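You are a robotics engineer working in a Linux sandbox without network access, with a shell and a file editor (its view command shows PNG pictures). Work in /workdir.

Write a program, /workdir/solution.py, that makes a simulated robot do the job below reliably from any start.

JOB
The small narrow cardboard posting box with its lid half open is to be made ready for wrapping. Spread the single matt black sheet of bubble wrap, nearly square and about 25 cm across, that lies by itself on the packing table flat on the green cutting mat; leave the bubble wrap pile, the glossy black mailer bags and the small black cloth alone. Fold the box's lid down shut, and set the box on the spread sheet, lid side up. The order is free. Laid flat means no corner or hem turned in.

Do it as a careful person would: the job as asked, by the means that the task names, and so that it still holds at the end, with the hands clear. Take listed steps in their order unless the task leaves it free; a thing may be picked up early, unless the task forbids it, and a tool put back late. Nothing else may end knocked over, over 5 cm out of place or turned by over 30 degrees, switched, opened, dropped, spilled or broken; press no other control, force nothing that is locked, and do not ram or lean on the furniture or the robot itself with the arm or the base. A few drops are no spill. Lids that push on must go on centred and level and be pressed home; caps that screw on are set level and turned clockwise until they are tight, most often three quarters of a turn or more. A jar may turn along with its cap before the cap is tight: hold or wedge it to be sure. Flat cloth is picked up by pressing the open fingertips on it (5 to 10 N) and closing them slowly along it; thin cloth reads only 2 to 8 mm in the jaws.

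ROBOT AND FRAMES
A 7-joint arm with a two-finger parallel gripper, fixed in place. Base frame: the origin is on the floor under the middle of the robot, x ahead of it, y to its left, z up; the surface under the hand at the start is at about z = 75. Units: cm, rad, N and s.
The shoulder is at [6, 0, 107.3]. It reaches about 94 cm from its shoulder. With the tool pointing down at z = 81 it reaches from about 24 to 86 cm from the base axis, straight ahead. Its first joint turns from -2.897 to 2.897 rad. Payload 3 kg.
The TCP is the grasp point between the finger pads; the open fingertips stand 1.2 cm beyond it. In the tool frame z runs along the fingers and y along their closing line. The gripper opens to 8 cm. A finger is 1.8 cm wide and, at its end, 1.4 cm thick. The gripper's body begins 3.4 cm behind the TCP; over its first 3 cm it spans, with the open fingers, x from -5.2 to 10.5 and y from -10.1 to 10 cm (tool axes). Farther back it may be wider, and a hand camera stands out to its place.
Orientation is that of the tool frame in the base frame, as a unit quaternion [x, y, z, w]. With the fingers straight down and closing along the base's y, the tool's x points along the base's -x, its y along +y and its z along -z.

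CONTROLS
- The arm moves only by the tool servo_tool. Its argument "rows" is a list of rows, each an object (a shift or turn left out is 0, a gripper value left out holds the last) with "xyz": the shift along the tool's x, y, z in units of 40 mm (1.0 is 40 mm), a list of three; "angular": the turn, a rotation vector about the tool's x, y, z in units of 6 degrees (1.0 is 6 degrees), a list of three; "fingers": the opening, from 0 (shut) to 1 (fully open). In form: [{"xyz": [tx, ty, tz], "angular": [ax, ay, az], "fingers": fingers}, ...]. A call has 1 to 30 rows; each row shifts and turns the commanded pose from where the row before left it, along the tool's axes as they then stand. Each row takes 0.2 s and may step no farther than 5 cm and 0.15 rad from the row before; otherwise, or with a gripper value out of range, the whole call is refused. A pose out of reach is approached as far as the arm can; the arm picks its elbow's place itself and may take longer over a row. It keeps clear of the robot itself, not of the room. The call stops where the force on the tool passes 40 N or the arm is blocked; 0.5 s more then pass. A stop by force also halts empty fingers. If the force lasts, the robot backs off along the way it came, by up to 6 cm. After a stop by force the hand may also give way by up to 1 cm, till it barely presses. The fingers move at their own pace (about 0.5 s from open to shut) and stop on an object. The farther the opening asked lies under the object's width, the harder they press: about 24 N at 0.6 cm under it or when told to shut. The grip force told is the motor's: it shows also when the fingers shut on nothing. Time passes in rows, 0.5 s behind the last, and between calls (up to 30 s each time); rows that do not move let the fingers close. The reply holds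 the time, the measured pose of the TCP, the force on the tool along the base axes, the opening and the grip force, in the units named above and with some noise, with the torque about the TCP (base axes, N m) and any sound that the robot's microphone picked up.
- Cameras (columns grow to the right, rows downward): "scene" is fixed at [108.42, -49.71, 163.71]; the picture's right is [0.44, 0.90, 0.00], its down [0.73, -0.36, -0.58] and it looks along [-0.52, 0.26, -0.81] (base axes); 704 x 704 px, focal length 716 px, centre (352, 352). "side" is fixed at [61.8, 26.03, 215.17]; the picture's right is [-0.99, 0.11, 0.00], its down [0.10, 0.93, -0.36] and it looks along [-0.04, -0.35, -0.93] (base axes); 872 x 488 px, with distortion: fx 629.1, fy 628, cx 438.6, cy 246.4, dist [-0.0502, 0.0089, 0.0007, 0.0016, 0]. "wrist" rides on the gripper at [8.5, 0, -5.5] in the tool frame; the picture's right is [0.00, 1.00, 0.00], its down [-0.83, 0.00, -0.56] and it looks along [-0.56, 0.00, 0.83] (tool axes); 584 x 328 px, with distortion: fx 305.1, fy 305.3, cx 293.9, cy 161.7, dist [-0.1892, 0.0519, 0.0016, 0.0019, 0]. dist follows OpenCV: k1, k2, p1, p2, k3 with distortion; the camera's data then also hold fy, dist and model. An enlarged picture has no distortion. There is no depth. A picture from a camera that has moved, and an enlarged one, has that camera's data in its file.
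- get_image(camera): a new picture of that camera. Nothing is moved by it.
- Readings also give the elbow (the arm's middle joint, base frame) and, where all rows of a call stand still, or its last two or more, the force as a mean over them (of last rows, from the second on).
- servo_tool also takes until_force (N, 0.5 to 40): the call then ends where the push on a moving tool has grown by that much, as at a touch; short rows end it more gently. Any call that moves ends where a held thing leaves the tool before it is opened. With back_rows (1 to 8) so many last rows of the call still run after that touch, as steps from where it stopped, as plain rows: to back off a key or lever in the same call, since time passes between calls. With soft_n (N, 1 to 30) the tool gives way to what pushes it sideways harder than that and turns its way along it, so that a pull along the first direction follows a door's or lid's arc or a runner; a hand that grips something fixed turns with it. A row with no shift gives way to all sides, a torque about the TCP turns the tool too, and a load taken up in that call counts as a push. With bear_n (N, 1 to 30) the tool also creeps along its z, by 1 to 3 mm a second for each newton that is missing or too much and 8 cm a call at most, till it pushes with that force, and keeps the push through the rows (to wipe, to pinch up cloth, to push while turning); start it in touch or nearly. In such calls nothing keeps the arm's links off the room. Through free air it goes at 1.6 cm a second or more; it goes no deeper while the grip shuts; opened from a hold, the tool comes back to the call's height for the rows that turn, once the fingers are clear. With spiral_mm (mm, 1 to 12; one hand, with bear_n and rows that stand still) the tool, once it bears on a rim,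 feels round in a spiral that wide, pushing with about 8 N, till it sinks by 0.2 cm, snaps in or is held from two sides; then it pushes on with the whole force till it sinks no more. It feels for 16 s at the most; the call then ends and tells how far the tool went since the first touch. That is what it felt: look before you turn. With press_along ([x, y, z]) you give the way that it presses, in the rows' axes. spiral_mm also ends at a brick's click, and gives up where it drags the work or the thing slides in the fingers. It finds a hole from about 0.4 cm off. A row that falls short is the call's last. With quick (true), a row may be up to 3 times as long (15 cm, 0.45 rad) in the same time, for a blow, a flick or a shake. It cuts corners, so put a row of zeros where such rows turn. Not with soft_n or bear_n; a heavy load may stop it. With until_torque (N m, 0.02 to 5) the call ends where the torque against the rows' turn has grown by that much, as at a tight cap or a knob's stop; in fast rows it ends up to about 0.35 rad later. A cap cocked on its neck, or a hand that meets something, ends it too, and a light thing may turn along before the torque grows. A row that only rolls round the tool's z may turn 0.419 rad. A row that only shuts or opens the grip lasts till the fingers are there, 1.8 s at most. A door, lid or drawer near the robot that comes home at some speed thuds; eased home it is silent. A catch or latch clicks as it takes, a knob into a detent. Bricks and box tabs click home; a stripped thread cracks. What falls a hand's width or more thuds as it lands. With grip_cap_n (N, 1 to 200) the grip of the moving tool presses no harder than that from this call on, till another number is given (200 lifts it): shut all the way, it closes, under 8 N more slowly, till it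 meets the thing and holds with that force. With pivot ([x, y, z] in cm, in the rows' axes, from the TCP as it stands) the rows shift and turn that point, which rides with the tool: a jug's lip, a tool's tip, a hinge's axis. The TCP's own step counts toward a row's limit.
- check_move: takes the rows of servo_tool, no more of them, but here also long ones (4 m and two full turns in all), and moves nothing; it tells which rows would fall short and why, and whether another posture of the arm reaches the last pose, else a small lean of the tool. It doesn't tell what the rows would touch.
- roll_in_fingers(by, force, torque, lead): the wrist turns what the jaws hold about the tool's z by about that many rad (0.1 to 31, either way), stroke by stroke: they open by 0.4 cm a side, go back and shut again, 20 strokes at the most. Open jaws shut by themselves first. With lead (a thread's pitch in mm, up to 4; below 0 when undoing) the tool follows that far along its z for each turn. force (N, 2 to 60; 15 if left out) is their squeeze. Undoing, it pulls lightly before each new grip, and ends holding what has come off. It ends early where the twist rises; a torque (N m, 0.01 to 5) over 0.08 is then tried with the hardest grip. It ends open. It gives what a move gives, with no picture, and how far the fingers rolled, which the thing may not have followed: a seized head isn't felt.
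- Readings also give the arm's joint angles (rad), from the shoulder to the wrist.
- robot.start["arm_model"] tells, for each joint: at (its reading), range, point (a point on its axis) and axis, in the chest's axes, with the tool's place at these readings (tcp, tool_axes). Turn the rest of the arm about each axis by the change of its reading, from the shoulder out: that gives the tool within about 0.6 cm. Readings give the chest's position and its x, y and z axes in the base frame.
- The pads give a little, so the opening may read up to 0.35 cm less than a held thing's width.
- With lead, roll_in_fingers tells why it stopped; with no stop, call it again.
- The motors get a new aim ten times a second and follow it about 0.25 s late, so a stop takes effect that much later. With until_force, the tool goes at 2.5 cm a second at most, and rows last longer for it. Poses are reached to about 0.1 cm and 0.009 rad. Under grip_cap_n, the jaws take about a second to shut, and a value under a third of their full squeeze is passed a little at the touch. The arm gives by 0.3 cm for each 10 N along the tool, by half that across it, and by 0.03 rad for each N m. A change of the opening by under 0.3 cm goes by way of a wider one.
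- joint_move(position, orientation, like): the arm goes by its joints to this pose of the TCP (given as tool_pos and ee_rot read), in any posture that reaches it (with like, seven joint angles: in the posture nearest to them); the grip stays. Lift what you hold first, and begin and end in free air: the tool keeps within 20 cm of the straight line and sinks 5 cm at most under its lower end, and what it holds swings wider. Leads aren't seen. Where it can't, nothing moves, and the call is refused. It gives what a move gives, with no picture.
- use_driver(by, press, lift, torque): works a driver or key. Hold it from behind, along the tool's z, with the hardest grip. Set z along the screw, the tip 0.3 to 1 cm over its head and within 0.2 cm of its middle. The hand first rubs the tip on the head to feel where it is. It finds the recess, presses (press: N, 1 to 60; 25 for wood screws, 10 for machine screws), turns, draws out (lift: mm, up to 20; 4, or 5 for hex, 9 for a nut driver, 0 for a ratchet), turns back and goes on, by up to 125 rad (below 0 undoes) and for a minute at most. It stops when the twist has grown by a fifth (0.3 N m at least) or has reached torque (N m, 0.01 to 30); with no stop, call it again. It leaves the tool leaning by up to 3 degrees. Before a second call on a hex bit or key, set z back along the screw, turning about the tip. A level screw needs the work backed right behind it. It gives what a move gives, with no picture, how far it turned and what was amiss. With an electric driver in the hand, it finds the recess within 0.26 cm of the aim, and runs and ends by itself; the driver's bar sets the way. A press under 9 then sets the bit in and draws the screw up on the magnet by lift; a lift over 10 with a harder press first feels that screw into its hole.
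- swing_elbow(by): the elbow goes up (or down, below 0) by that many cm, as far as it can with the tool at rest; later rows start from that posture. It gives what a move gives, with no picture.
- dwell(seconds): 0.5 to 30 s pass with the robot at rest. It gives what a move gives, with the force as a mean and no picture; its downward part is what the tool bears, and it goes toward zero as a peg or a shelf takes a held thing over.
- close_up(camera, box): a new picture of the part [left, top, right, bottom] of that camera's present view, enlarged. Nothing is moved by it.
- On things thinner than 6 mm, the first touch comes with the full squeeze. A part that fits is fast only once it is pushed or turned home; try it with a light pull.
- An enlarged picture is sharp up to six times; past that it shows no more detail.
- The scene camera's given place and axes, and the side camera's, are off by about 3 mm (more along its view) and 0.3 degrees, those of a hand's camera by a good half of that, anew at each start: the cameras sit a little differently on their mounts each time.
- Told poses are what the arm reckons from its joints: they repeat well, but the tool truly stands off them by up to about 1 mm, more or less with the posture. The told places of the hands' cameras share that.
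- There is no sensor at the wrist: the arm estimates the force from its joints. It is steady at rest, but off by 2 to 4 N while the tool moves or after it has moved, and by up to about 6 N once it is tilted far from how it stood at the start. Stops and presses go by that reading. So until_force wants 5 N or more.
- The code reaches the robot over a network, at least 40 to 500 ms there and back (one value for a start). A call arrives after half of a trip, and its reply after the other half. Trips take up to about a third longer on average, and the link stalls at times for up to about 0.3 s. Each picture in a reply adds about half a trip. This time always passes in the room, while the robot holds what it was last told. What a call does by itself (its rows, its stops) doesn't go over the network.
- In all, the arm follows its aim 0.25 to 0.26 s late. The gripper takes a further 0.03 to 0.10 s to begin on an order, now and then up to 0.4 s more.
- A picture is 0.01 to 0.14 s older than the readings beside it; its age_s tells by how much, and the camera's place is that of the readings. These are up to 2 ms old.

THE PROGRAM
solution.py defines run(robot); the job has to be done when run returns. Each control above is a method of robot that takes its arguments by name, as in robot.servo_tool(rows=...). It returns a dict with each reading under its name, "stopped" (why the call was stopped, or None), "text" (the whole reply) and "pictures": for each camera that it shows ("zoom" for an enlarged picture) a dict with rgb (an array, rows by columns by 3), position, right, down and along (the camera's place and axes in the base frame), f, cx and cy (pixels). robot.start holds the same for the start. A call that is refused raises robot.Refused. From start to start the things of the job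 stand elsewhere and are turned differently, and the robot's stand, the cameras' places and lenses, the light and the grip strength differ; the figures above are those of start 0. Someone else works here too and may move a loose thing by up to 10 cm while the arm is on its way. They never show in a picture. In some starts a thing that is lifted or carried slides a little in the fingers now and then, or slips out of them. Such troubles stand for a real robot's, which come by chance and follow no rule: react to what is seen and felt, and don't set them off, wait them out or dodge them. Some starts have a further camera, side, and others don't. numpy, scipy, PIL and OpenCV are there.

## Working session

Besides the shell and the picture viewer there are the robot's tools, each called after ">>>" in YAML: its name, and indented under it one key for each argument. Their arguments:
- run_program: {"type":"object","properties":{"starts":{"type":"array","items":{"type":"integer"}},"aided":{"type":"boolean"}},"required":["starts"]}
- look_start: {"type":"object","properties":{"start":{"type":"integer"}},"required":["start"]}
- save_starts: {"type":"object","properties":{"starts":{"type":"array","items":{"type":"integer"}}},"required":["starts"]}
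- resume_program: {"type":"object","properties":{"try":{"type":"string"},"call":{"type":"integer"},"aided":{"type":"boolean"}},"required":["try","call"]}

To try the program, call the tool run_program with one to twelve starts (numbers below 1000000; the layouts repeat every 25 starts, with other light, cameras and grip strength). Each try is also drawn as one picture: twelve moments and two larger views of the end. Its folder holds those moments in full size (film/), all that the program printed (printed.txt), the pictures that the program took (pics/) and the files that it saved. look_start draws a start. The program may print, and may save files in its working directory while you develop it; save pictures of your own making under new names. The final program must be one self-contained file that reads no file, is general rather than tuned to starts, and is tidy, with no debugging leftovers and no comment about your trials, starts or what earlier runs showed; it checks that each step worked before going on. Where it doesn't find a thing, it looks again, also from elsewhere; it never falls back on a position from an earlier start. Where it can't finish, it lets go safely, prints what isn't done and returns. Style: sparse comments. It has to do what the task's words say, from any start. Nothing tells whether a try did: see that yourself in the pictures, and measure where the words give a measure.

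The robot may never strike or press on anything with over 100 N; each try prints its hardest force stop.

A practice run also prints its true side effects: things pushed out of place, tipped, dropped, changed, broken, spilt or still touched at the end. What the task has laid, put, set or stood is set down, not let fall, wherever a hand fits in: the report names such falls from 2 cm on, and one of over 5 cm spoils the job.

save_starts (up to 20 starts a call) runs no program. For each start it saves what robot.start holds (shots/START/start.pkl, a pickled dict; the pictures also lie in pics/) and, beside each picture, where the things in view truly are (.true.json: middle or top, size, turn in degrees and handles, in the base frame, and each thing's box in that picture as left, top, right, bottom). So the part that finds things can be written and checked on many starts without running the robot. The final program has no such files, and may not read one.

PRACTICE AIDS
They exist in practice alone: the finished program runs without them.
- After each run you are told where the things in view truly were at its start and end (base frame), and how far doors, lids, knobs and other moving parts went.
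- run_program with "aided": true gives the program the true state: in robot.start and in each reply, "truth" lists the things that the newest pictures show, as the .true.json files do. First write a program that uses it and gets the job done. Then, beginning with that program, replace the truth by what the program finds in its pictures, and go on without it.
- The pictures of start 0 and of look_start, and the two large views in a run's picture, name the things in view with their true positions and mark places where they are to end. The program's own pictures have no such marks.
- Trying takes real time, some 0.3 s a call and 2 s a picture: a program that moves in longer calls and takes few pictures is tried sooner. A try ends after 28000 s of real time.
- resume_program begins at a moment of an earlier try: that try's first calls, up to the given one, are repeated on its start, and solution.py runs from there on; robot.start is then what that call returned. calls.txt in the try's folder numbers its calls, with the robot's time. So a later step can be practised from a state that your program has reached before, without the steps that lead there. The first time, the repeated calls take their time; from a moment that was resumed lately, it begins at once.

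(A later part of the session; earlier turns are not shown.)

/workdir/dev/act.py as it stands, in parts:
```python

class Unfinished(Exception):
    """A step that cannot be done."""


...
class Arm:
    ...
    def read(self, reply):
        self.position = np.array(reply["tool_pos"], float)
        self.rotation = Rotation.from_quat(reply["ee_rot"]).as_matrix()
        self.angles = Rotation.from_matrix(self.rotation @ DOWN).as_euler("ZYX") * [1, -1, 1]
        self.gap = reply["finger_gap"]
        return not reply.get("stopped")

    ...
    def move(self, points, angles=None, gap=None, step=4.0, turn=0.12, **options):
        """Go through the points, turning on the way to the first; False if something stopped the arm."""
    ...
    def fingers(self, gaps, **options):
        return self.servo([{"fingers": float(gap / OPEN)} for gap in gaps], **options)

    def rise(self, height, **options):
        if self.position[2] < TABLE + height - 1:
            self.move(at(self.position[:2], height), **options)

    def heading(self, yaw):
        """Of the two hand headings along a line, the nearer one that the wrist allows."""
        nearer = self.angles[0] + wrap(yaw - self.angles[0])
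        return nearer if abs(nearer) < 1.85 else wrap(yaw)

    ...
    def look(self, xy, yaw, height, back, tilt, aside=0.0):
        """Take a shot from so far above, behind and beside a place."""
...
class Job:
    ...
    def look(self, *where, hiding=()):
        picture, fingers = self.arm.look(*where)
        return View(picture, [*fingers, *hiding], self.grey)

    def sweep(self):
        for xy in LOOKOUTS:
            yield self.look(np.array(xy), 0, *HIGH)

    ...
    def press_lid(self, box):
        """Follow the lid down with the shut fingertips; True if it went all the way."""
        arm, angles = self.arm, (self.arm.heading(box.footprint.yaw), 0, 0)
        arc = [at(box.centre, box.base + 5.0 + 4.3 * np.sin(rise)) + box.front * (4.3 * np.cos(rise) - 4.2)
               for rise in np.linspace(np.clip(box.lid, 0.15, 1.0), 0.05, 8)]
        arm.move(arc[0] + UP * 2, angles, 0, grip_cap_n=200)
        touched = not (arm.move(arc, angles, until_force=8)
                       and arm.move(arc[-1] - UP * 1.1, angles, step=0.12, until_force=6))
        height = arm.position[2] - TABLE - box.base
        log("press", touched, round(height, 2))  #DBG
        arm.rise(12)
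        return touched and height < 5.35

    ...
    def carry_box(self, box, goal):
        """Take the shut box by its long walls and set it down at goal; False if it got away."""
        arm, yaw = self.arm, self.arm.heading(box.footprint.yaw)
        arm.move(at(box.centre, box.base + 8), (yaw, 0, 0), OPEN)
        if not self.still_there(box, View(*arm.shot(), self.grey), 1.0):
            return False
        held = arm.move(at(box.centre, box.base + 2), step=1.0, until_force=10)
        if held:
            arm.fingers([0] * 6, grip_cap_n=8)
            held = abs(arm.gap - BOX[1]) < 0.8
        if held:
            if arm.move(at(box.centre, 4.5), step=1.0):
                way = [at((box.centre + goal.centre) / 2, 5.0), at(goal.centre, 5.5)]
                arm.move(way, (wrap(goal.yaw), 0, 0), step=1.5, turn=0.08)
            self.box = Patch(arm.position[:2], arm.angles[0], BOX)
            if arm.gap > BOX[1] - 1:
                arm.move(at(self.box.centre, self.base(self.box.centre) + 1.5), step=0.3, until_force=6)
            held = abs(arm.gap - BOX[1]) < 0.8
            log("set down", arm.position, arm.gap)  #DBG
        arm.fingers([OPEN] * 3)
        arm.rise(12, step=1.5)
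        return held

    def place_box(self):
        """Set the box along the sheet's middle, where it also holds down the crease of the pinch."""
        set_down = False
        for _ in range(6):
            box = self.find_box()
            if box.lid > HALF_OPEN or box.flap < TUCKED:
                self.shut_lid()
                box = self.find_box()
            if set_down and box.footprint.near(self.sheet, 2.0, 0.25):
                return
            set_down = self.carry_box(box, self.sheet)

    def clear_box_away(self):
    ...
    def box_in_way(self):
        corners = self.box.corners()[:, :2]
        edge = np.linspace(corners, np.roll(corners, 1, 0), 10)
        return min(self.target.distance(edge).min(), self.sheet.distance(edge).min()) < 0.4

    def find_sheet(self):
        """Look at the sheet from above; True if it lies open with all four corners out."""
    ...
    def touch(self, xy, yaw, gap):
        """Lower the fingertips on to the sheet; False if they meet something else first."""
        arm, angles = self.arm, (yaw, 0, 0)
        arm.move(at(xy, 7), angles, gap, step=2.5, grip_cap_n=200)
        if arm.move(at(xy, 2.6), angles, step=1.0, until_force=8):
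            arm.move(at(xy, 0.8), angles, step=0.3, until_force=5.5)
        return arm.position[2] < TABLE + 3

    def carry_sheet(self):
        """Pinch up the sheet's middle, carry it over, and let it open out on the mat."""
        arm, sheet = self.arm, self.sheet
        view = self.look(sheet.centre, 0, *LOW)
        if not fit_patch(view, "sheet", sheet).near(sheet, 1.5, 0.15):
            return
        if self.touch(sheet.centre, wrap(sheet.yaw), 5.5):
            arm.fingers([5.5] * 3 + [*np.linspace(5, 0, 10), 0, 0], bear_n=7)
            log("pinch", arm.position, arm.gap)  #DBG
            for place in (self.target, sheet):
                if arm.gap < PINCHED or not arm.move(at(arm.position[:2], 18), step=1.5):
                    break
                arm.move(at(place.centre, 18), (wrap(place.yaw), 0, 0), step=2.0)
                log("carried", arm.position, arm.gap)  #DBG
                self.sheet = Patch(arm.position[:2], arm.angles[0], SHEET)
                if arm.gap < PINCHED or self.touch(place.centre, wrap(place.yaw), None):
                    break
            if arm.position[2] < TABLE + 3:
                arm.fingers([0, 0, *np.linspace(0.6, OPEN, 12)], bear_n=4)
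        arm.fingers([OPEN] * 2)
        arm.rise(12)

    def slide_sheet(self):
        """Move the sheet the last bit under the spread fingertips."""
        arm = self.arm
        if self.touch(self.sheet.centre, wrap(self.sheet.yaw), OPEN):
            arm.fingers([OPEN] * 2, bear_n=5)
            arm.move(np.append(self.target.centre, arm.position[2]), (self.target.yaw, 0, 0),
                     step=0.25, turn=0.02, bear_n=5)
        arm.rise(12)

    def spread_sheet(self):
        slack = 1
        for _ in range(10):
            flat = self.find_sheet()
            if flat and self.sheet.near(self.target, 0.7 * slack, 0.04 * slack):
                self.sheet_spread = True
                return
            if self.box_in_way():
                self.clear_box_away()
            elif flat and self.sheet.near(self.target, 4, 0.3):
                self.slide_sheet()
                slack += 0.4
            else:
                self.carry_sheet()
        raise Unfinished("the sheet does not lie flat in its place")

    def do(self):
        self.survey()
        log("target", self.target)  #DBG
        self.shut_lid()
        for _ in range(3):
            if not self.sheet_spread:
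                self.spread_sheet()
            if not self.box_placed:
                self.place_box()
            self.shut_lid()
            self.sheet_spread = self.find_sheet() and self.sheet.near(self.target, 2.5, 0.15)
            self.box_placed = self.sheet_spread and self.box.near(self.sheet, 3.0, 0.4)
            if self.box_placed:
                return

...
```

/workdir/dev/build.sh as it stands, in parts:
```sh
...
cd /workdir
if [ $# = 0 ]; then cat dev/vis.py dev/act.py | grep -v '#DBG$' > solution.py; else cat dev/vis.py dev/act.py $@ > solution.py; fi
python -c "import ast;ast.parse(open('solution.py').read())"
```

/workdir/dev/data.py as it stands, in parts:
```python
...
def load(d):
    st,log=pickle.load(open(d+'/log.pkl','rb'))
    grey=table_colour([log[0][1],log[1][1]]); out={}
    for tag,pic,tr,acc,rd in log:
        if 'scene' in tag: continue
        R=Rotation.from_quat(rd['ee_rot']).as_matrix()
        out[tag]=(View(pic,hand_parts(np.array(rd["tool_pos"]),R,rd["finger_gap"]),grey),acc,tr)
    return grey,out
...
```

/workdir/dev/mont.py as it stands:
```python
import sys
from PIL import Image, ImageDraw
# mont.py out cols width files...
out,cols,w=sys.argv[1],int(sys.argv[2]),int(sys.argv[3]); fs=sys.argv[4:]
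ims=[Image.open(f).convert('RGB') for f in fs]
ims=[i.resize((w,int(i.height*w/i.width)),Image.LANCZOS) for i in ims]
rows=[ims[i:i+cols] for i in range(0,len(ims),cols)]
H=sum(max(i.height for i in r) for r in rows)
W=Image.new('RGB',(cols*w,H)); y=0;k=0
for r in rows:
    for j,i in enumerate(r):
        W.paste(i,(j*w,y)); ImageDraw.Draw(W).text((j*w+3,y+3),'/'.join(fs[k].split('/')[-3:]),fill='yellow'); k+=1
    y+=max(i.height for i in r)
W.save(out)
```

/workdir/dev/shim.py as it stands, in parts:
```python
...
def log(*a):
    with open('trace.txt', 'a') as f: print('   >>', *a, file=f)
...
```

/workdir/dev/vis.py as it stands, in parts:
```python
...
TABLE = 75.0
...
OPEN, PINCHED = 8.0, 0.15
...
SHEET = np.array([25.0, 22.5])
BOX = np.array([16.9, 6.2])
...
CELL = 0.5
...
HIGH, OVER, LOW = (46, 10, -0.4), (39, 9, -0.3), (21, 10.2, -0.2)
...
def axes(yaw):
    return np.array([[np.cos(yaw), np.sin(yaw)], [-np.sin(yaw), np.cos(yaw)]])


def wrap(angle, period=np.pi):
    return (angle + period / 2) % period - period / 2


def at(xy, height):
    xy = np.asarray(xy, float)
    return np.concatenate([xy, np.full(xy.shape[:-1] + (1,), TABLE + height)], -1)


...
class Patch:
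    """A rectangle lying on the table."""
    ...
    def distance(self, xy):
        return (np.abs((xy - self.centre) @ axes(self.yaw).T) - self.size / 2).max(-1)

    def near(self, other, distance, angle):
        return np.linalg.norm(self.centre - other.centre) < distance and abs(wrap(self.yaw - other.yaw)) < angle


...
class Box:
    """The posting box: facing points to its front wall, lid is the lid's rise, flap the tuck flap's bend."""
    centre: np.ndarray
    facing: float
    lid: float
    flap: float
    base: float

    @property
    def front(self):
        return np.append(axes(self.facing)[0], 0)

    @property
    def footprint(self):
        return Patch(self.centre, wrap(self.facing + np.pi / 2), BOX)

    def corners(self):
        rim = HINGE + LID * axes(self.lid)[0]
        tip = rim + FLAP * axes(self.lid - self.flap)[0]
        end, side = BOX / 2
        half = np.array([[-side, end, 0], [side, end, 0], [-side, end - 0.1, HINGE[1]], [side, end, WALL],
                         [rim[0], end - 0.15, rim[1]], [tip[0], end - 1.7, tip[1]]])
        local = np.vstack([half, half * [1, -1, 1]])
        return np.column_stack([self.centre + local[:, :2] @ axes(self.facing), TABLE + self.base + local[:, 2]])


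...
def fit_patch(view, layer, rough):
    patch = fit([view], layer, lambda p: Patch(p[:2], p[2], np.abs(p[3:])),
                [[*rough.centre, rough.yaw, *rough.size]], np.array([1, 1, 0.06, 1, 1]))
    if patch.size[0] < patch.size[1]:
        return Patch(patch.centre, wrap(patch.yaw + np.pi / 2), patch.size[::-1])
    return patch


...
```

```bash
cd /workdir && python dev/mont.py /tmp/m.png 2 700 $(ls runs/019_start1/pics/*wrist*.png | sed -n '2,3p;$p') $(ls runs/019_start1/pics/*wrist*.png | sed -n '14p') ; ls runs/019_start1/pics | head -40; grep PIC runs/019_start1/trace.txt | cut -c1-60
```

```text
000_scene.json
000_scene.png
000_side.json
000_side.png
000_wrist.json
000_wrist.png
002_wrist.json
002_wrist.png
004_wrist.json
004_wrist.png
007_wrist.json
007_wrist.png
009_wrist.json
009_wrist.png
011_wrist.json
011_wrist.png
014_wrist.json
014_wrist.png
024_wrist.json
024_wrist.png
031_wrist.json
031_wrist.png
033_wrist.json
033_wrist.png
036_wrist.json
036_wrist.png
038_wrist.json
038_wrist.png
041_wrist.json
041_wrist.png
054_wrist.json
054_wrist.png
057_wrist.json
057_wrist.png
059_wrist.json
059_wrist.png
062_wrist.json
062_wrist.png
064_wrist.json
064_wrist.png
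2 PIC survey  pivot [68.3, 0.8, 78.7] {'posting lid': 45.6} 
4 PIC survey  pivot [68.3, 0.8, 78.7] {'posting lid': 45.6} 
6 PIC find_box  pivot [68.3, 0.8, 78.7] {'posting lid': 45.6
8 PIC find_box  pivot [68.3, 0.8, 78.7] {'posting lid': 45.6
10 PIC find_box  pivot [68.3, 0.8, 78.7] {'posting lid': 45.
12 PIC fold_flap  pivot [68.3, 0.8, 78.7] {'posting lid': 45
20 PIC fold_flap  pivot [68.4, 0.4, 78.6] {'posting lid': 66
26 PIC find_box  pivot [68.2, 0.2, 78.7] {'tuck flap': 105.0
28 PIC find_box  pivot [68.2, 0.2, 78.7] {'tuck flap': 105.0
30 PIC find_box  pivot [68.2, 0.2, 78.7] {'tuck flap': 105.0
32 PIC find_sheet  pivot [68.2, 0.2, 78.7] {'tuck flap': 105
34 PIC carry_sheet  pivot [68.2, 0.2, 78.7] {'tuck flap': 10
44 PIC find_sheet  pivot [68.2, 0.2, 78.7] {'tuck flap': 105
46 PIC find_box  pivot [68.2, 0.2, 78.7] {'tuck flap': 105.0
48 PIC sweep  pivot [68.2, 0.2, 78.7] {} sheet [62.8, -9.4, 
50 PIC sweep  pivot [68.2, 0.2, 78.7] {'tuck flap': 105.0} s
52 PIC sweep  pivot [68.2, 0.2, 78.7] {'tuck flap': 105.0} s
54 PIC sweep  pivot [68.2, 0.2, 78.7] {} sheet [62.8, -9.4, 
56 PIC sweep  pivot [68.2, 0.2, 78.7] {'tuck flap': 105.0} s
58 PIC sweep  pivot [68.2, 0.2, 78.7] {} sheet [62.8, -9.4, 
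```

```bash
cd /workdir && for d in runs/015_start* runs/017_start* runs/019_start4 runs/019_start13; do echo "$d: $(grep -h -E '^pinch' $d/printed.txt | tr '\n' ' ') :: $(grep -o 'top [0-9.]* open' $d/trace.txt | awk '{print $2}' | uniq | tr '\n' ' ')"; done; for s in 50 51 52 53 54 55 56 57; do grep -m1 ">> box" runs/020_start$s/trace.txt; done; cat dev/sheetm.py | head -30
```

```text
runs/015_start2: pinch 0.51  :: 75.2 78.5 78.3 75.9 
runs/015_start4: pinch 0.6  :: 75.2 78.7 78.1 76.0 75.8 
runs/017_start12: pinch [41.22 11.25 76.64] 0.64  :: 75.2 78.1 78.2 75.9 
runs/017_start15: pinch [41.14  6.06 76.61] 0.5  :: 75.2 78.8 76.6 
runs/017_start17: pinch [40.8  11.05 76.55] 0.63  :: 75.2 78.8 77.4 77.5 
runs/017_start18: pinch [41.23 11.38 76.59] 1.21  :: 75.2 77.7 76.1 76.0 
runs/017_start3: pinch [41.29 10.89 76.67] 0.56  :: 75.2 77.0 77.1 75.5 
runs/017_start5: pinch [41.12 11.12 76.64] 0.66  :: 75.2 77.7 76.8 76.9 
runs/017_start7: pinch [41.11 11.04 76.64] 0.65  :: 75.2 76.7 76.8 75.6 
runs/017_start9: pinch [41.23 10.94 76.58] 0.62  :: 75.2 78.6 76.4 
runs/019_start4: pinch [41.24 15.77 76.61] 1.12 pinch [47.29 10.65 76.56] 0.7  :: 75.2 79.4 78.2 76.2 
runs/019_start13: pinch [40.97 15.92 76.65] 0.68 pinch [57.15  0.69 76.64] 0.7  :: 75.2 80.5 78.1 76.4 
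   >> box [69.5   4.37] [-87.8  46.1  89.5] [0.96, 0.89, 0.95]
   >> box [68.39 -1.99] [-82.9  48.3  87.3] [0.96, 0.92, 0.92]
   >> box [70.32  2.02] [-76.2  48.6  84.8] [0.93, 0.88, 0.9]
   >> box [65.19 -0.28] [-67.   45.8  90.1] [0.97, 0.92, 0.96]
   >> box [76.23  7.08] [-118.7   47.2   89. ] [0.96, 0.92, 0.94]
   >> box [76.23  1.06] [-78.1  46.6  87.6] [0.95, 0.9, 0.94]
   >> box [60.24 -0.87] [154.4  47.2  89.3] [0.96, 0.93, 0.9]
   >> box [63.27  0.44] [-65.9  44.9  91.2] [0.97, 0.92, 0.95]
import pickle,sys,cv2,numpy as np
tags=sys.argv[1].split(','); rows=[]
for d in sys.argv[2:]:
    st,log=pickle.load(open(d+'/log.pkl','rb')); L={t[0]:t[1] for t in log}
    rows.append(np.hstack([cv2.resize(L[t]['rgb'],(438,246),interpolation=cv2.INTER_AREA) for t in tags]))
cv2.imwrite('pics/m.png',np.vstack(rows)[...,::-1])
```

View /workdir/runs/017_start17/film.png

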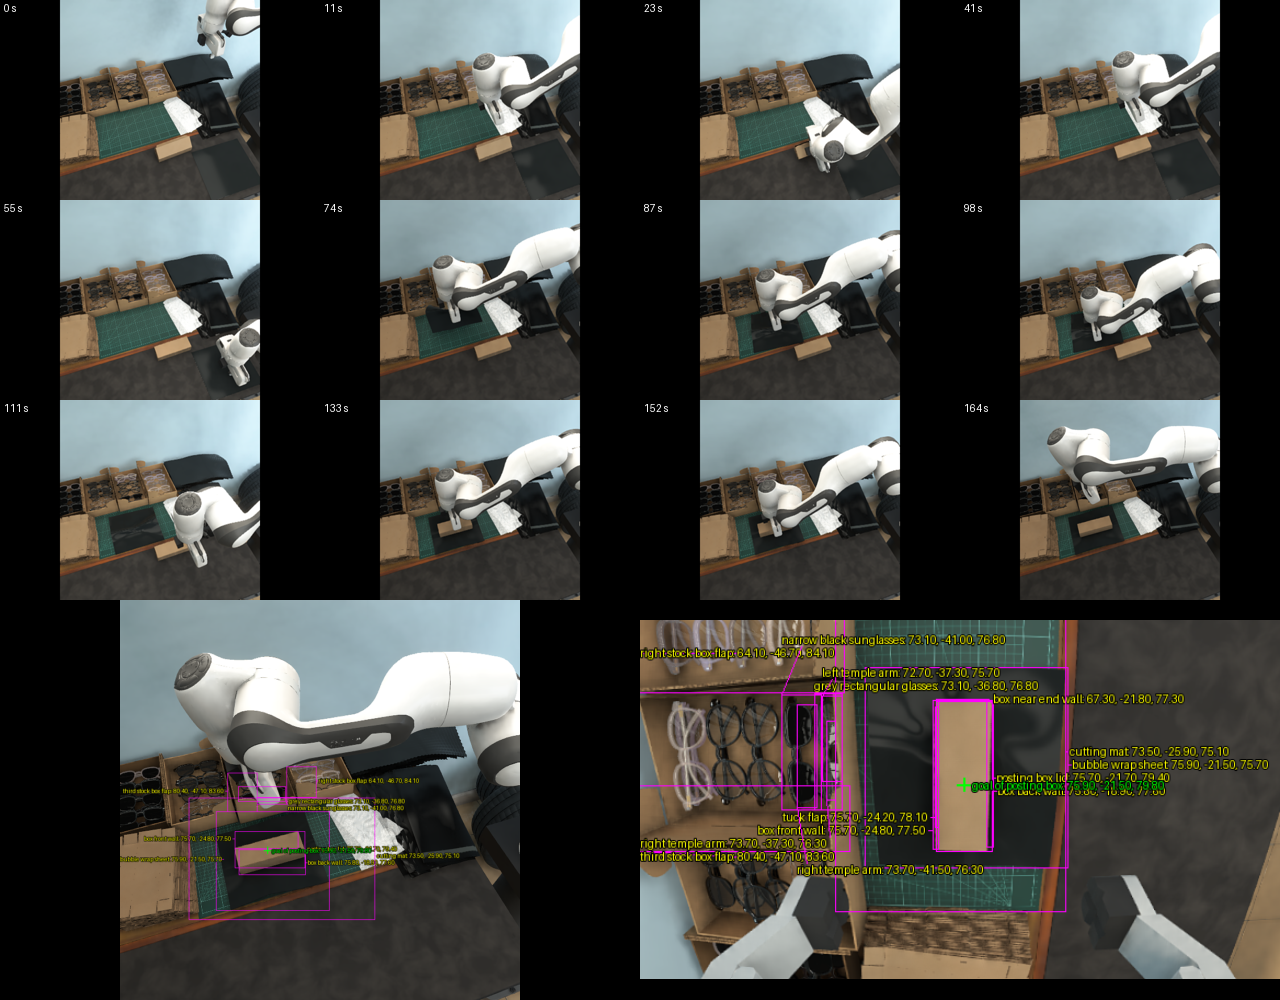

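```bash
cd /workdir && cp dev/act.py dev/act_v1.py && python - <<'EOF'
s=open('dev/act.py').read()
old=s[s.index("    def carry_sheet(self):"):s.index("    def slide_sheet(self):")]
new='''    def pinch_spot(self):
        """The place on the sheet nearest to its middle that is clear of the box, in the sheet's axes."""
        span = np.arange(-8, 8.1, CELL)
        offsets = np.stack(np.meshgrid(span, span), -1).reshape(-1, 2)
        crowded = np.maximum(5.5 - self.box.distance(self.sheet.centre + offsets @ axes(self.sheet.yaw)), 0)
        return offsets[np.argmin(np.linalg.norm(offsets, axis=1) + 3 * crowded)]

    def carry_sheet(self):
        """Pinch up the sheet's middle, carry it over, and let it open out on the mat."""
        arm, sheet, offset = self.arm, self.sheet, self.pinch_spot()
        if not fit_patch(self.look(sheet.centre, 0, *LOW), "sheet", sheet).near(sheet, 3.0, 0.25):
            return
        if self.touch(sheet.centre + offset @ axes(sheet.yaw), wrap(sheet.yaw) + TURN, 5.5):
            arm.fingers([5.5] * 3 + [*np.linspace(5, 0, 10), 0, 0], bear_n=7)
            log("pinch", arm.position, arm.gap, offset)  #DBG
            for place in (self.target, sheet):
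                if arm.gap < PINCHED or not arm.move(at(arm.position[:2], 18), step=1.5):
                    break
                spot = place.centre + offset @ axes(place.yaw)
                arm.move(at(spot, 18), (wrap(place.yaw) + TURN, 0, 0), step=2.0)
                log("carried", arm.position, arm.gap)  #DBG
                self.sheet = Patch(arm.position[:2] - offset @ axes(place.yaw), place.yaw, SHEET)
                if arm.gap < PINCHED or self.touch(spot, wrap(place.yaw) + TURN, None):
                    break
            if arm.position[2] < TABLE + 3:
                arm.fingers([0, 0, *np.linspace(0.6, OPEN, 12)], bear_n=4)
        arm.fingers([OPEN] * 2)
        arm.rise(12)

'''
s=s.replace(old,new)
s=s.replace('''        slack = 1
        for _ in range(10):
            flat = self.find_sheet()
''','''        slack, lifted = 1, False
        for _ in range(10):
            flat = self.find_sheet()
            arrived = self.sheet.near(self.target, 4, 0.3)
''')
s=s.replace('''            if self.box_in_way():
                self.clear_box_away()
            elif flat and self.sheet.near(self.target, 4, 0.3):
''','''            # A sheet that was lost on the way may lie on the box, and has to come off it first.
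            if self.box_in_way() and (arrived or not lifted):
                self.clear_box_away()
            elif flat and arrived:
''')
s=s.replace('''                self.carry_sheet()
        raise''','''                self.carry_sheet()
                lifted = True
        raise''')
s=s.replace('''touched = not (arm.move(arc, angles, until_force=8)''','''touched = not (arm.move(arc, angles, step=0.2, until_force=8)''')
open('dev/act.py','w').write(s)
e=s.replace("class Unfinished","TURN = -np.pi / 2\n\n\nclass Unfinished")
e=e.replace("self.touch(self.sheet.centre, wrap(self.sheet.yaw), OPEN)","self.touch(self.sheet.centre, wrap(self.sheet.yaw) + TURN, OPEN)").replace("(self.target.yaw, 0, 0)","(self.target.yaw + TURN, 0, 0)")
e=e.replace("box.footprint.near(self.sheet, 2.0, 0.25)","box.footprint.near(self.seat, 2.0, 0.25)").replace("self.carry_box(box, self.sheet)","self.carry_box(box, self.seat)").replace("self.box.near(self.sheet, 3.0, 0.4)","self.box.near(self.seat, 3.0, 0.4)")
e=e.replace("(wrap(goal.yaw), 0, 0), step=1.5","(goal.yaw, 0, 0), step=1.5")
e=e.replace("    def sweep(self):","    @property\n    def seat(self):\n        return Patch(self.sheet.centre, wrap(self.sheet.yaw) + TURN, BOX)\n\n    def sweep(self):")
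e=e.replace("        return nearer if abs(nearer) < 1.85 else wrap(yaw)","        return nearer if -1.85 < nearer < 1.3 else wrap(yaw + 0.275) - 0.275")
open('dev/act_turn.py','w').write(e)
EOF
cat dev/vis.py dev/act_turn.py dev/shim.py > solution.py; python -c "import ast;ast.parse(open('solution.py').read())"
```

```text
(no output)
```

>>> run_program:
  starts: [17,5,15,9]
  aided: true

```text
start 17: the program ran to its end; ended at 332 s after 211 calls; force stops 0; side effects: none; picture: runs/021_start17/film.png
truly, at the start (base frame, cm): bubble wrap sheet middle [41.0, 11.0, 75.2], its own corners [[53.7, 22.0, 75.2], [28.7, 22.5, 75.2], [28.3, 0.0, 75.2], [53.3, -0.5, 75.2]], 100% lying open; cutting mat top [77.0, -22.0, 75.2], turned -180.0 degrees; posting box lid middle [61.3, -3.3, 80.7], turned to 45.6 degrees (shut 90.0, open 0.0); posting box middle [61.4, -4.2, 75.1], turned -87.0 degrees; black mailer bag middle [29.7, -21.0, 77.0], its own corners [[39.4, -6.8, 77.0], [25.2, -4.4, 77.1], [19.8, -35.9, 77.0], [34.1, -38.4, 77.1]], 100% lying open; black mailer bag middle [29.7, -20.6, 76.7], its own corners [[38.8, -6.0, 76.7], [24.4, -4.3, 76.7], [20.6, -36.0, 76.7], [35.0, -37.8, 76.8]], 100% lying open; black mailer pile middle [35.5, -21.0, 75.8], turned 173.0 degrees; clear plastic bag middle [48.2, -25.0, 76.1], its own corners [[47.5, -13.9, 76.1], [39.5, -18.2, 76.5], [49.1, -36.7, 76.1], [57.2, -32.5, 76.2]], 100% lying open; bubble wrap pile middle [26.2, -50.7, 75.1], turned 180.0 degrees; clear plastic bag middle [48.5, -21.3, 75.8], its own corners [[50.9, -10.3, 75.9], [42.0, -12.3, 76.2], [46.2, -32.7, 75.3], [55.2, -30.9, 75.9]], 100% lying open; clear plastic bag middle [48.7, -21.5, 75.5], its own corners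 [[49.2, -10.4, 75.4], [40.8, -13.8, 76.4], [48.2, -33.2, 75.3], [56.8, -30.0, 75.9]], 100% lying open; brown rectangular glasses middle [55.8, -36.8, 76.8], turned -180.0 degrees; pink square glasses middle [55.8, -41.5, 76.8], turned -180.0 degrees; left temple arm middle [55.4, -37.3, 75.7], turned to 85.0 degrees (shut 85.0, open 0.0); right temple arm middle [56.4, -37.3, 76.3], turned to 87.7 degrees (shut 88.0, open 0.0); clear plastic bag middle [51.3, -21.1, 75.3], its own corners [[54.8, -10.5, 75.5], [45.7, -11.4, 75.1], [47.8, -32.3, 75.1], [57.0, -31.4, 75.5]], 100% lying open
truly, at the end (base frame, cm): bubble wrap sheet middle [77.9, -23.0, 75.4], its own corners [[90.4, -11.9, 75.4], [65.4, -11.7, 75.4], [65.3, -34.2, 75.4], [90.3, -34.4, 75.4]], 100% lying open; cutting mat top [77.0, -22.0, 75.2], turned 180.0 degrees; posting box lid middle [75.5, -21.0, 79.4], turned to 90.0 degrees (shut 90.0, open 0.0); posting box middle [75.5, -21.0, 75.8], turned -179.0 degrees; tuck flap middle [73.1, -21.0, 78.0], turned to 105.0 degrees (shut 0.0, open 105.0); box front wall middle [72.5, -21.0, 77.4], turned to 90.0 degrees (shut 0.0, open 90.0); box back wall middle [78.4, -20.9, 77.7], turned to 90.0 degrees (shut 0.0, open 90.0); box near end wall middle [75.4, -12.6, 77.3], turned to 90.0 degrees (shut 0.0, open 90.0); cutting mat middle [73.5, -25.9, 75.1], turned 180.0 degrees; grey rectangular glasses middle [73.1, -36.8, 76.8], turned -180.0 degrees; right temple arm middle [73.7, -37.3, 76.3], turned to 87.6 degrees (shut 88.0, open 0.0); left temple arm middle [72.7, -37.3, 75.7], turned to 85.0 degrees (shut 85.0, open 0.0); right stock box flap middle [64.1, -46.7, 84.1], turned to -3.0 degrees (shut 90.0, open 0.0); third stock box flap middle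 [80.4, -47.1, 83.6], turned to 2.0 degrees (shut 90.0, open 0.0); narrow black sunglasses middle [73.1, -41.0, 76.8], turned -180.0 degrees; right temple arm middle [73.7, -41.5, 76.3], turned to 87.6 degrees (shut 88.0, open 0.0)
truly, parts that move: posting box lid turns from 90 (shut) to 0 (open) degrees: 45.6 at the start, 45.6 to 90 on the way, 90 at the end; left temple arm turns from 85 (shut) to 0 (open) degrees: 85 at the start, 85 to 85 on the way, 85 at the end; right temple arm turns from 88 (shut) to 0 (open) degrees: 87.7 at the start, 87.6 to 87.7 on the way, 87.6 at the end; lid ear turns from 0 (shut) to 90 (open) degrees: 90 at the start, 90 to 90 on the way, 90 at the end; corner tab turns from 0 (shut) to 90 (open) degrees: 90 at the start, 90 to 90 on the way, 90 at the end; box near end wall turns from 0 (shut) to 90 (open) degrees: 90 at the start, 90 to 90 on the way, 90 at the end; corner tab turns from 0 (shut) to 90 (open) degrees: 90 at the start, 90 to 90 on the way, 90 at the end; tuck flap turns from 0 (shut) to 105 (open) degrees: 90 at the start, 90 to 105 on the way, 105 at the end
Not done: the lid is not shut

start 5: the program ran to its end; ended at 429 s after 278 calls; force stops 0; side effects: none; picture: runs/021_start5/film.png
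truly, at the start (base frame, cm): bubble wrap sheet middle [41.0, 11.0, 75.2], its own corners [[53.7, 22.0, 75.2], [28.7, 22.5, 75.2], [28.3, 0.0, 75.2], [53.3, -0.5, 75.2]], 100% lying open; cutting mat top [77.0, -22.0, 75.2], turned -180.0 degrees; posting box lid middle [76.0, 2.2, 80.7], turned to 45.6 degrees (shut 90.0, open 0.0); posting box middle [76.2, 1.3, 75.1], turned -78.0 degrees; lid ear middle [68.4, -0.5, 79.4], turned to 90.0 degrees (shut 0.0, open 90.0); corner tab middle [67.9, 0.9, 76.9], turned to 90.0 degrees (shut 0.0, open 90.0); box near end wall middle [68.0, -0.5, 76.6], turned to 90.0 degrees (shut 0.0, open 90.0); corner tab middle [68.5, -1.8, 76.9], turned to 90.0 degrees (shut 0.0, open 90.0); tuck flap middle [76.6, -0.7, 81.7], turned to 90.0 degrees (shut 0.0, open 105.0); box back wall middle [75.6, 4.2, 76.9], turned to 90.0 degrees (shut 0.0, open 90.0); clear plastic bag middle [48.5, -21.3, 75.8], its own corners [[50.9, -10.3, 75.9], [42.0, -12.3, 76.2], [46.2, -32.7, 75.3], [55.2, -30.9, 75.9]], 100% lying open
truly, at the end (base frame, cm): bubble wrap sheet middle [75.9, -21.6, 75.4], its own corners [[88.5, -10.4, 75.4], [63.5, -10.3, 75.4], [63.4, -32.8, 75.4], [88.4, -32.9, 75.4]], 100% lying open; cutting mat top [77.0, -22.0, 75.2], turned 180.0 degrees; posting box lid middle [76.0, -22.4, 79.3], turned to 90.0 degrees (shut 90.0, open 0.0); posting box middle [75.9, -22.3, 75.7], turned 180.0 degrees; tuck flap middle [73.5, -22.3, 78.0], turned to 104.9 degrees (shut 0.0, open 105.0); box front wall middle [72.9, -22.3, 77.4], turned to 90.0 degrees (shut 0.0, open 90.0); box back wall middle [78.8, -22.4, 77.5], turned to 90.0 degrees (shut 0.0, open 90.0); box near end wall middle [76.0, -14.0, 77.2], turned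 to 90.0 degrees (shut 0.0, open 90.0); cutting mat middle [73.5, -25.9, 75.1], turned 180.0 degrees; grey rectangular glasses middle [73.1, -36.8, 76.8], turned -180.0 degrees; right temple arm middle [73.7, -37.3, 76.3], turned to 87.7 degrees (shut 88.0, open 0.0); left temple arm middle [72.7, -37.3, 75.7], turned to 85.0 degrees (shut 85.0, open 0.0); right stock box flap middle [64.1, -46.7, 84.1], turned to -3.0 degrees (shut 90.0, open 0.0); third stock box flap middle [80.4, -47.1, 83.6], turned to 2.0 degrees (shut 90.0, open 0.0); narrow black sunglasses middle [73.1, -41.0, 76.8], turned -180.0 degrees; right temple arm middle [73.7, -41.5, 76.3], turned to 87.7 degrees (shut 88.0, open 0.0)
truly, parts that move: posting box lid turns from 90 (shut) to 0 (open) degrees: 45.6 at the start, 45.6 to 90 on the way, 90 at the end; lid ear turns from 0 (shut) to 90 (open) degrees: 90 at the start, 90 to 90 on the way, 90 at the end; corner tab turns from 0 (shut) to 90 (open) degrees: 90 at the start, 90 to 90 on the way, 90 at the end; box near end wall turns from 0 (shut) to 90 (open) degrees: 90 at the start, 3 to 90 on the way, 90 at the end; corner tab turns from 0 (shut) to 90 (open) degrees: 90 at the start, 90 to 90 on the way, 90 at the end; tuck flap turns from 0 (shut) to 105 (open) degrees: 90 at the start, 90 to 105 on the way, 104.9 at the end; box back wall turns from 0 (shut) to 90 (open) degrees: 90 at the start, 75.4 to 90 on the way, 90 at the end; lid ear turns from 0 (shut) to 90 (open) degrees: 90 at the start, 90 to 90 on the way, 90 at the end
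Not done: the lid is not shut

start 15: the program ran to its end; ended at 402 s after 253 calls; force stops 0; side effects: none; picture: runs/021_start15/film.png
truly, at the start (base frame, cm): bubble wrap sheet middle [41.0, 6.0, 75.2], its own corners [[53.7, 17.0, 75.2], [28.7, 17.5, 75.2], [28.3, -5.0, 75.2], [53.3, -5.5, 75.2]], 100% lying open; cutting mat top [77.0, -27.0, 75.2], turned -180.0 degrees; posting box lid middle [66.4, -8.0, 80.7], turned to 45.6 degrees (shut 90.0, open 0.0); posting box middle [66.1, -8.9, 75.1], turned -107.0 degrees; tuck flap middle [65.5, -10.8, 81.7], turned to 90.0 degrees (shut 0.0, open 105.0); lid ear middle [58.5, -6.6, 79.4], turned to 90.0 degrees (shut 0.0, open 90.0); corner tab middle [57.9, -7.8, 76.9], turned to 90.0 degrees (shut 0.0, open 90.0); box near end wall middle [58.1, -6.4, 76.6], turned to 90.0 degrees (shut 0.0, open 90.0); corner tab middle [58.7, -5.1, 76.9], turned to 90.0 degrees (shut 0.0, open 90.0); box front wall middle [65.2, -11.7, 76.8], turned to 90.0 degrees (shut 0.0, open 90.0); box back wall middle [67.0, -6.1, 76.9], turned to 90.0 degrees (shut 0.0, open 90.0); clear plastic bag middle [48.5, -26.3, 75.8], its own corners [[50.9, -15.3, 75.9], [42.0, -17.3, 76.2], [46.2, -37.7, 75.3], [55.2, -35.9, 75.9]], 100% lying open; clear plastic bag middle [51.3, -26.1, 75.3], its own corners [[54.8, -15.5, 75.5], [45.7, -16.4, 75.1], [47.8, -37.3, 75.1], [57.0, -36.4, 75.5]], 100% lying open; clear plastic bag middle [48.7, -26.5, 75.5], its own corners [[49.2, -15.4, 75.4], [40.8, -18.8, 76.4], [48.2, -38.2, 75.3], [56.8, -35.0, 75.9]], 100% lying open; clear plastic bag middle [48.2, -30.0, 76.1], its own corners [[47.5, -18.9, 76.1], [39.5, -23.2, 76.5], [49.1, -41.7, 76.1],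 [57.2, -37.5, 76.2]], 100% lying open; black mailer pile middle [35.5, -26.0, 75.8], turned 173.0 degrees
truly, at the end (base frame, cm): bubble wrap sheet middle [77.8, -27.0, 75.4], its own corners [[89.9, -15.4, 75.4], [64.9, -16.2, 75.4], [65.6, -38.6, 75.4], [90.6, -37.8, 75.4]], 100% lying open; cutting mat top [77.0, -27.0, 75.2], turned 180.0 degrees; posting box lid middle [78.2, -27.1, 79.3], turned to 90.0 degrees (shut 90.0, open 0.0); posting box middle [78.0, -27.1, 75.7], turned -179.0 degrees; tuck flap middle [75.7, -27.1, 78.1], turned to 104.9 degrees (shut 0.0, open 105.0); box front wall middle [75.1, -27.2, 77.4], turned to 90.0 degrees (shut 0.0, open 90.0); box back wall middle [81.0, -27.1, 77.5], turned to 90.0 degrees (shut 0.0, open 90.0); box near end wall middle [77.9, -18.7, 77.2], turned to 90.0 degrees (shut 0.0, open 90.0); cutting mat middle [73.5, -30.9, 75.1], turned 180.0 degrees; grey rectangular glasses middle [73.1, -41.8, 76.8], turned -180.0 degrees; right temple arm middle [73.7, -42.3, 76.3], turned to 87.7 degrees (shut 88.0, open 0.0); left temple arm middle [72.7, -42.3, 75.7], turned to 85.0 degrees (shut 85.0, open 0.0); narrow black sunglasses middle [73.1, -46.0, 76.8], turned -180.0 degrees; third stock box flap middle [80.4, -52.1, 83.6], turned to 2.0 degrees (shut 90.0, open 0.0); right stock box flap middle [64.1, -51.7, 84.1], turned to -3.0 degrees (shut 90.0, open 0.0); right temple arm middle [73.7, -46.5, 76.3], turned to 87.7 degrees (shut 88.0, open 0.0)
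truly, parts that move: posting box lid turns from 90 (shut) to 0 (open) degrees: 45.6 at the start, 45.6 to 90 on the way, 90 at the end; tuck flap turns from 0 (shut) to 105 (open) degrees: 90 at the start, 90 to 105 on the way, 104.9 at the end; lid ear turns from 0 (shut) to 90 (open) degrees: 90 at the start, 90 to 90 on the way, 90 at the end; corner tab turns from 0 (shut) to 90 (open) degrees: 90 at the start, 90 to 90 on the way, 90 at the end; box near end wall turns from 0 (shut) to 90 (open) degrees: 90 at the start, 90 to 90 on the way, 90 at the end; corner tab turns from 0 (shut) to 90 (open) degrees: 90 at the start, 90 to 90 on the way, 90 at the end; box front wall turns from 0 (shut) to 90 (open) degrees: 90 at the start, 90 to 90 on the way, 90 at the end; box back wall turns from 0 (shut) to 90 (open) degrees: 90 at the start, 77.1 to 90 on the way, 90 at the end
Not done: the lid is not shut

start 9: the program ran to its end; ended at 310 s after 215 calls; force stops 0; side effects: none; picture: runs/021_start9/film.png
truly, at the start (base frame, cm): bubble wrap sheet middle [41.0, 11.0, 75.2], its own corners [[53.7, 22.0, 75.2], [28.7, 22.5, 75.2], [28.3, 0.0, 75.2], [53.3, -0.5, 75.2]], 100% lying open; cutting mat top [77.0, -22.0, 75.2], turned 180.0 degrees; posting box lid middle [63.8, -1.0, 80.7], turned to 45.6 degrees (shut 90.0, open 0.0); posting box middle [63.4, -1.8, 75.1], turned -114.0 degrees; lid ear middle [56.1, 1.3, 79.4], turned to 90.0 degrees (shut 0.0, open 90.0); corner tab middle [56.5, 2.7, 76.9], turned to 90.0 degrees (shut 0.0, open 90.0); box near end wall middle [55.7, 1.5, 76.6], turned to 90.0 degrees (shut 0.0, open 90.0); corner tab middle [55.4, 0.2, 76.9], turned to 90.0 degrees (shut 0.0, open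 90.0); tuck flap middle [62.6, -3.6, 81.7], turned to 90.0 degrees (shut 0.0, open 105.0); box back wall middle [64.6, 0.9, 76.9], turned to 90.0 degrees (shut 0.0, open 90.0)
truly, at the end (base frame, cm): bubble wrap sheet middle [76.3, -22.0, 75.4], its own corners [[88.6, -10.5, 75.4], [63.6, -11.0, 75.4], [64.1, -33.5, 75.4], [89.1, -32.9, 75.4]], 100% lying open; cutting mat top [77.0, -22.0, 75.2], turned 180.0 degrees; posting box lid middle [76.7, -21.8, 79.3], turned to 90.0 degrees (shut 90.0, open 0.0); posting box middle [76.6, -21.8, 75.7], turned -179.0 degrees; tuck flap middle [74.2, -21.9, 78.1], turned to 104.9 degrees (shut 0.0, open 105.0); box front wall middle [73.6, -21.9, 77.4], turned to 90.0 degrees (shut 0.0, open 90.0); box back wall middle [79.5, -21.8, 77.5], turned to 90.0 degrees (shut 0.0, open 90.0); box near end wall middle [76.4, -13.4, 77.2], turned to 90.0 degrees (shut 0.0, open 90.0); cutting mat middle [73.5, -25.9, 75.1], turned 180.0 degrees; grey rectangular glasses middle [73.1, -36.8, 76.8], turned -180.0 degrees; right temple arm middle [73.7, -37.3, 76.3], turned to 87.7 degrees (shut 88.0, open 0.0); left temple arm middle [72.7, -37.3, 75.7], turned to 85.0 degrees (shut 85.0, open 0.0); right stock box flap middle [64.0, -46.7, 84.1], turned to -3.0 degrees (shut 90.0, open 0.0); third stock box flap middle [80.3, -47.1, 83.6], turned to 2.0 degrees (shut 90.0, open 0.0); narrow black sunglasses middle [73.1, -41.0, 76.8], turned -180.0 degrees; right temple arm middle [73.7, -41.5, 76.3], turned to 87.7 degrees (shut 88.0, open 0.0)
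truly, parts that move: posting box lid turns from 90 (shut) to 0 (open) degrees: 45.6 at the start, 45.6 to 90 on the way, 90 at the end; lid ear turns from 0 (shut) to 90 (open) degrees: 90 at the start, 90 to 90 on the way, 90 at the end; corner tab turns from 0 (shut) to 90 (open) degrees: 90 at the start, 90 to 90 on the way, 90 at the end; box near end wall turns from 0 (shut) to 90 (open) degrees: 90 at the start, 90 to 90 on the way, 90 at the end; corner tab turns from 0 (shut) to 90 (open) degrees: 90 at the start, 90 to 90 on the way, 90 at the end; tuck flap turns from 0 (shut) to 105 (open) degrees: 90 at the start, 90 to 105 on the way, 104.9 at the end; box back wall turns from 0 (shut) to 90 (open) degrees: 90 at the start, 75.9 to 90 on the way, 90 at the end; box front wall turns from 0 (shut) to 90 (open) degrees: 90 at the start, 90 to 90 on the way, 90 at the end
Not done: the lid is not shut
```

```bash
cd /workdir && for d in runs/021_start*; do echo "$d: $(grep -o 'top [0-9.]* open' $d/trace.txt | awk '{print $2}' | uniq | tr '\n' ' ')"; grep -E ">> (pinch|sheet|press|set)" $d/trace.txt | head -14| sed 's/   >> //' | tr '\n' '|'; echo; grep ">> box" $d/trace.txt | sed -n 3,7p;  done; grep -v PIC runs/021_start5/trace.txt | sed -n 12,34p | cut -c1-150
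```

```text
runs/021_start15: 75.2 76.9 75.4 75.5 
press True 5.01|sheet [41.05  6.03] -1.1 [25.06 22.55] [1. 1. 1. 1.]|pinch [41.14  6.   76.58] 0.61 [0. 0.]|sheet [ 76.13 -27.16] 1.8 [24.4  22.41] [1. 1. 1. 1.]|set down [ 76.32 -27.15  77.48] 6.08|press True 5.02|press True 5.01|press True 5.04|press True 5.06|sheet [ 77.79 -27.2 ] 1.8 [24.6  22.13] [1. 1. 1. 1.]|
   >> box [66.06 -9.72] [-107.9    2.7  106. ] [0.93, 0.89, 0.92]
   >> box [ 76.37 -27.06] [  1.4  75.6 106. ] [0.74, 0.69, 0.67]
   >> box [ 76.38 -27.05] [ 1.4 75.7 99.2] [0.72, 0.72, 0.69]
   >> box [ 76.38 -27.08] [  1.4  75.4 100.3] [0.71, 0.69, 0.7]
   >> box [ 76.34 -27.09] [-178.7   66.4   89.7] [0.69, 0.78, 0.7]
runs/021_start17: 75.2 77.1 77.2 75.6 
press True 4.91|sheet [40.81 11.01] -0.6 [24.97 22.53] [1. 1. 1. 1.]|pinch [40.86 11.02 76.57] 0.46 [0. 0.]|sheet [ 74.5  -21.62] 3.5 [24.14 22.1 ] [1. 1. 1. 1.]|sheet [ 75.55 -21.72] 0.8 [24.13 22.07] [1. 1. 1. 1.]|set down [ 75.54 -21.71  80.36] 5.59|sheet [ 77.64 -22.86] -0.2 [24.5 22. ] [1. 1. 1. 1.]|
   >> box [61.33 -4.95] [ 93.4   0.  106. ] [0.92, 0.87, 0.83]
   >> box [ 75.62 -20.9 ] [  1.   70.3 106. ] [0.63, 0.71, 0.63]
   >> box [ 75.63 -20.94] [  1.   69.8 106. ] [0.66, 0.69, 0.61]
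   >> box [ 75.6  -20.92] [  1.   69.8 106. ] [0.67, 0.71, 0.64]
   >> box [ 75.61 -20.94] [  1.   69.6 106. ] [0.62, 0.72, 0.61]
runs/021_start5: 75.2 77.2 77.3 75.5 
press True 5.0|sheet [40.96 11.11] -1.1 [25.5  22.88] [1. 1. 1. 1.]|pinch [40.98 11.07 76.6 ] 0.44 [0. 0.]|sheet [ 75.56 -22.49] 0.7 [24.96 23.1 ] [1.   1.   1.   0.91]|sheet [ 75.82 -22.01] -0.4 [24.96 23.41] [1.   1.   0.88 0.68]|set down [ 75.96 -22.05  77.6 ] 6.09|press True 5.01|press True 4.99|press True 5.0|press True 5.0|press True 5.02|sheet [ 75.94 -21.94] -0.6 [25.24 23.04] [1.   1.   0.97 0.83]|
   >> box [76.3   0.46] [102.   12.7 106. ] [0.9, 0.92, 0.93]
   >> box [ 75.96 -22.08] [-0.4 72.4 98. ] [0.63, 0.74, 0.65]
   >> box [ 75.99 -22.07] [-0.4 72.7 98.3] [0.65, 0.75, 0.67]
   >> box [ 75.96 -22.08] [-180.3   68.    92.1] [0.64, 0.79, 0.64]
   >> box [ 75.95 -22.05] [-0.4 72.3 98.1] [0.64, 0.74, 0.6]
runs/021_start9: 75.2 76.8 75.5 
press True 5.01|sheet [41.17 10.93] -1.1 [25.1 22.6] [1. 1. 1. 1.]|pinch [41.24 10.97 76.59] 0.62 [0. 0.]|sheet [ 75.77 -22.12] 1.5 [24.4  22.32] [1. 1. 1. 1.]|set down [ 75.83 -22.05  77.56] 6.09|press True 5.04|sheet [ 76.48 -22.12] 1.5 [24.65 22.09] [1. 1. 1. 1.]|
   >> box [63.33 -2.53] [ 66.4   3.1 106. ] [0.95, 0.93, 0.92]
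   >> box [ 75.9 -21.8] [  1.5  71.  106. ] [0.72, 0.76, 0.66]
   >> box [ 75.83 -21.82] [  1.5  70.5 106. ] [0.69, 0.75, 0.66]
   >> box [ 75.87 -21.8 ] [  1.5  70.6 104.7] [0.7, 0.78, 0.66]
   >> box [ 75.87 -21.83] [  1.5  70.4 106. ] [0.72, 0.76, 0.67]
15 fingers squeeze 21.0 [75.97, 1.67, 79.44] [0.2, 1.6, -0.7] 6.36 None []
16 fingers squeeze 22.6 [75.97, 1.68, 79.44] [0.3, 0.7, 0.2] 6.31 None []
17 fingers fold_flap 24.0 [75.97, 1.67, 79.44] [0.4, 0.8, 0.2] 8.01 None []
18 move fold_flap 25.3 [75.05, 5.43, 86.65] [-1.5, 2.2, -2.5] 8.01 None []
19 move look 27.3 [73.65, 0.97, 92.41] [-0.4, 1.5, -0.1] 8.01 None []
   >> track [ 0.11 -0.35] 0.1 0.71
21 move press_lid 28.6 [75.85, 2.33, 85.22] [1.3, 0.9, 0.7] 0.0 None []
22 move press_lid 35.3 [76.12, 1.11, 80.46] [-0.1, -0.5, 1.1] 0.0 None ['heard: thud']
23 move press_lid 36.3 [76.12, 1.08, 80.14] [0.4, 1.1, -0.6] 0.0 None []
24 move press_lid 38.4 [76.2, 1.04, 80.0] [0.2, 1.0, 0.3] 0.0 stopped in row 7: the force on the tool changed by as much as was asked; the commanded p
   >> press True 5.0
25 move rise 39.4 [76.13, 1.07, 86.88] [0.6, -0.1, -0.5] 0.0 None []
26 move look 40.5 [73.81, 0.59, 92.32] [-0.7, 0.2, -0.1] 7.94 None []
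28 move look 42.3 [75.88, -8.09, 98.3] [-0.1, 1.3, -0.2] 7.94 None []
30 move look 44.2 [72.15, 9.4, 98.37] [0.5, -0.9, -0.1] 7.94 None []
   >> box [76.3  0.5] [102.   12.4 100.9] [0.9, 0.94, 0.95]
32 move look 48.3 [38.03, 10.88, 106.32] [-0.2, 0.7, 0.3] 7.94 None []
   >> sheet [40.96 11.11] -1.1 [25.5  22.88] [1. 1. 1. 1.]
34 move look 50.6 [37.88, 11.16, 88.94] [0.9, 0.9, 0.6] 7.94 None []
36 move touch 54.6 [41.06, 11.15, 82.06] [-0.8, 0.0, -0.1] 5.54 None []
37 move touch 57.1 [40.99, 11.09, 77.56] [0.9, 0.0, 1.2] 5.54 None []
38 move touch 58.8 [40.98, 11.12, 76.58] [0.3, 0.8, 6.6] 5.54 stopped in row 5: the force on the tool changed by as much as was asked; the commanded p
39 fingers carry_sheet 73.1 [40.98, 11.07, 76.6] [-0.2, -0.1, 6.0] 0.44 None []
```

```bash
cd /workdir && grep -n -B8 -A6 "set down" runs/021_start17/trace.txt | cut -c1-200; python - <<'EOF'
import pickle,cv2,numpy as np
rows=[]
for d in ['runs/021_start5','runs/021_start9']:
    _,log=pickle.load(open(d+'/log.pkl','rb'))
    i=max(k for k,t in enumerate(log) if t[0]=='carry_box')
    rows.append(np.hstack([log[i+k][1]['rgb'] for k in (1,2,3)]))
cv2.imwrite('/tmp/m.png',np.vstack(rows)[...,::-1])
EOF
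```

```text
76-64 move carry_box 120.7 [61.39, -4.95, 83.08] [-0.2, 0.0, 0.8] 8.0 None []
77-65 PIC carry_box  pivot [61.3, -2.1, 78.7] {'tuck flap': 105.0} sheet [75.8, -21.7, 75.6] yaw 0.5 top 77.2 open 1.0
78-   >> track [-0.53  0.08] -1.0 0.92
79-66 move carry_box 124.4 [61.32, -4.93, 76.91] [-2.1, 0.2, 1.4] 8.0 None []
80-67 fingers carry_box 127.6 [61.32, -4.94, 76.93] [-1.9, 0.6, 0.9] 6.09 None []
81-68 move carry_box 128.9 [61.33, -4.93, 79.46] [-0.9, 1.3, -0.1] 6.09 None []
82-69 move carry_box 136.0 [75.56, -21.7, 80.62] [0.1, 1.7, -0.4] 5.69 None []
83-70 move carry_box 137.3 [75.54, -21.71, 80.36] [-0.2, 1.5, 1.1] 5.59 stopped in row 3: the force on the tool changed by as much as was asked; the commanded pose now lies on the row's line, as far a
84:   >> set down [ 75.54 -21.71  80.36] 5.59
85-71 fingers carry_box 138.9 [75.54, -21.71, 80.37] [0.2, 1.2, -0.3] 7.98 None []
86-72 move rise 140.7 [75.49, -21.73, 86.93] [-1.9, -0.1, -0.9] 7.98 None []
87-73 move look 141.9 [75.59, -19.34, 92.33] [-0.8, 0.1, 0.0] 7.98 None []
88-74 PIC find_box  pivot [78.4, -20.9, 79.5] {'tuck flap': 105.0} sheet [77.9, -23.0, 75.4] yaw -0.5 top 75.6 open 1.0
89-75 move look 144.0 [66.49, -19.62, 98.22] [-0.4, 0.5, 0.4] 7.98 None []
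90-76 PIC find_box  pivot [78.4, -20.9, 79.5] {'tuck flap': 105.0} sheet [77.9, -23.0, 75.4] yaw -0.5 top 75.6 open 1.0
```

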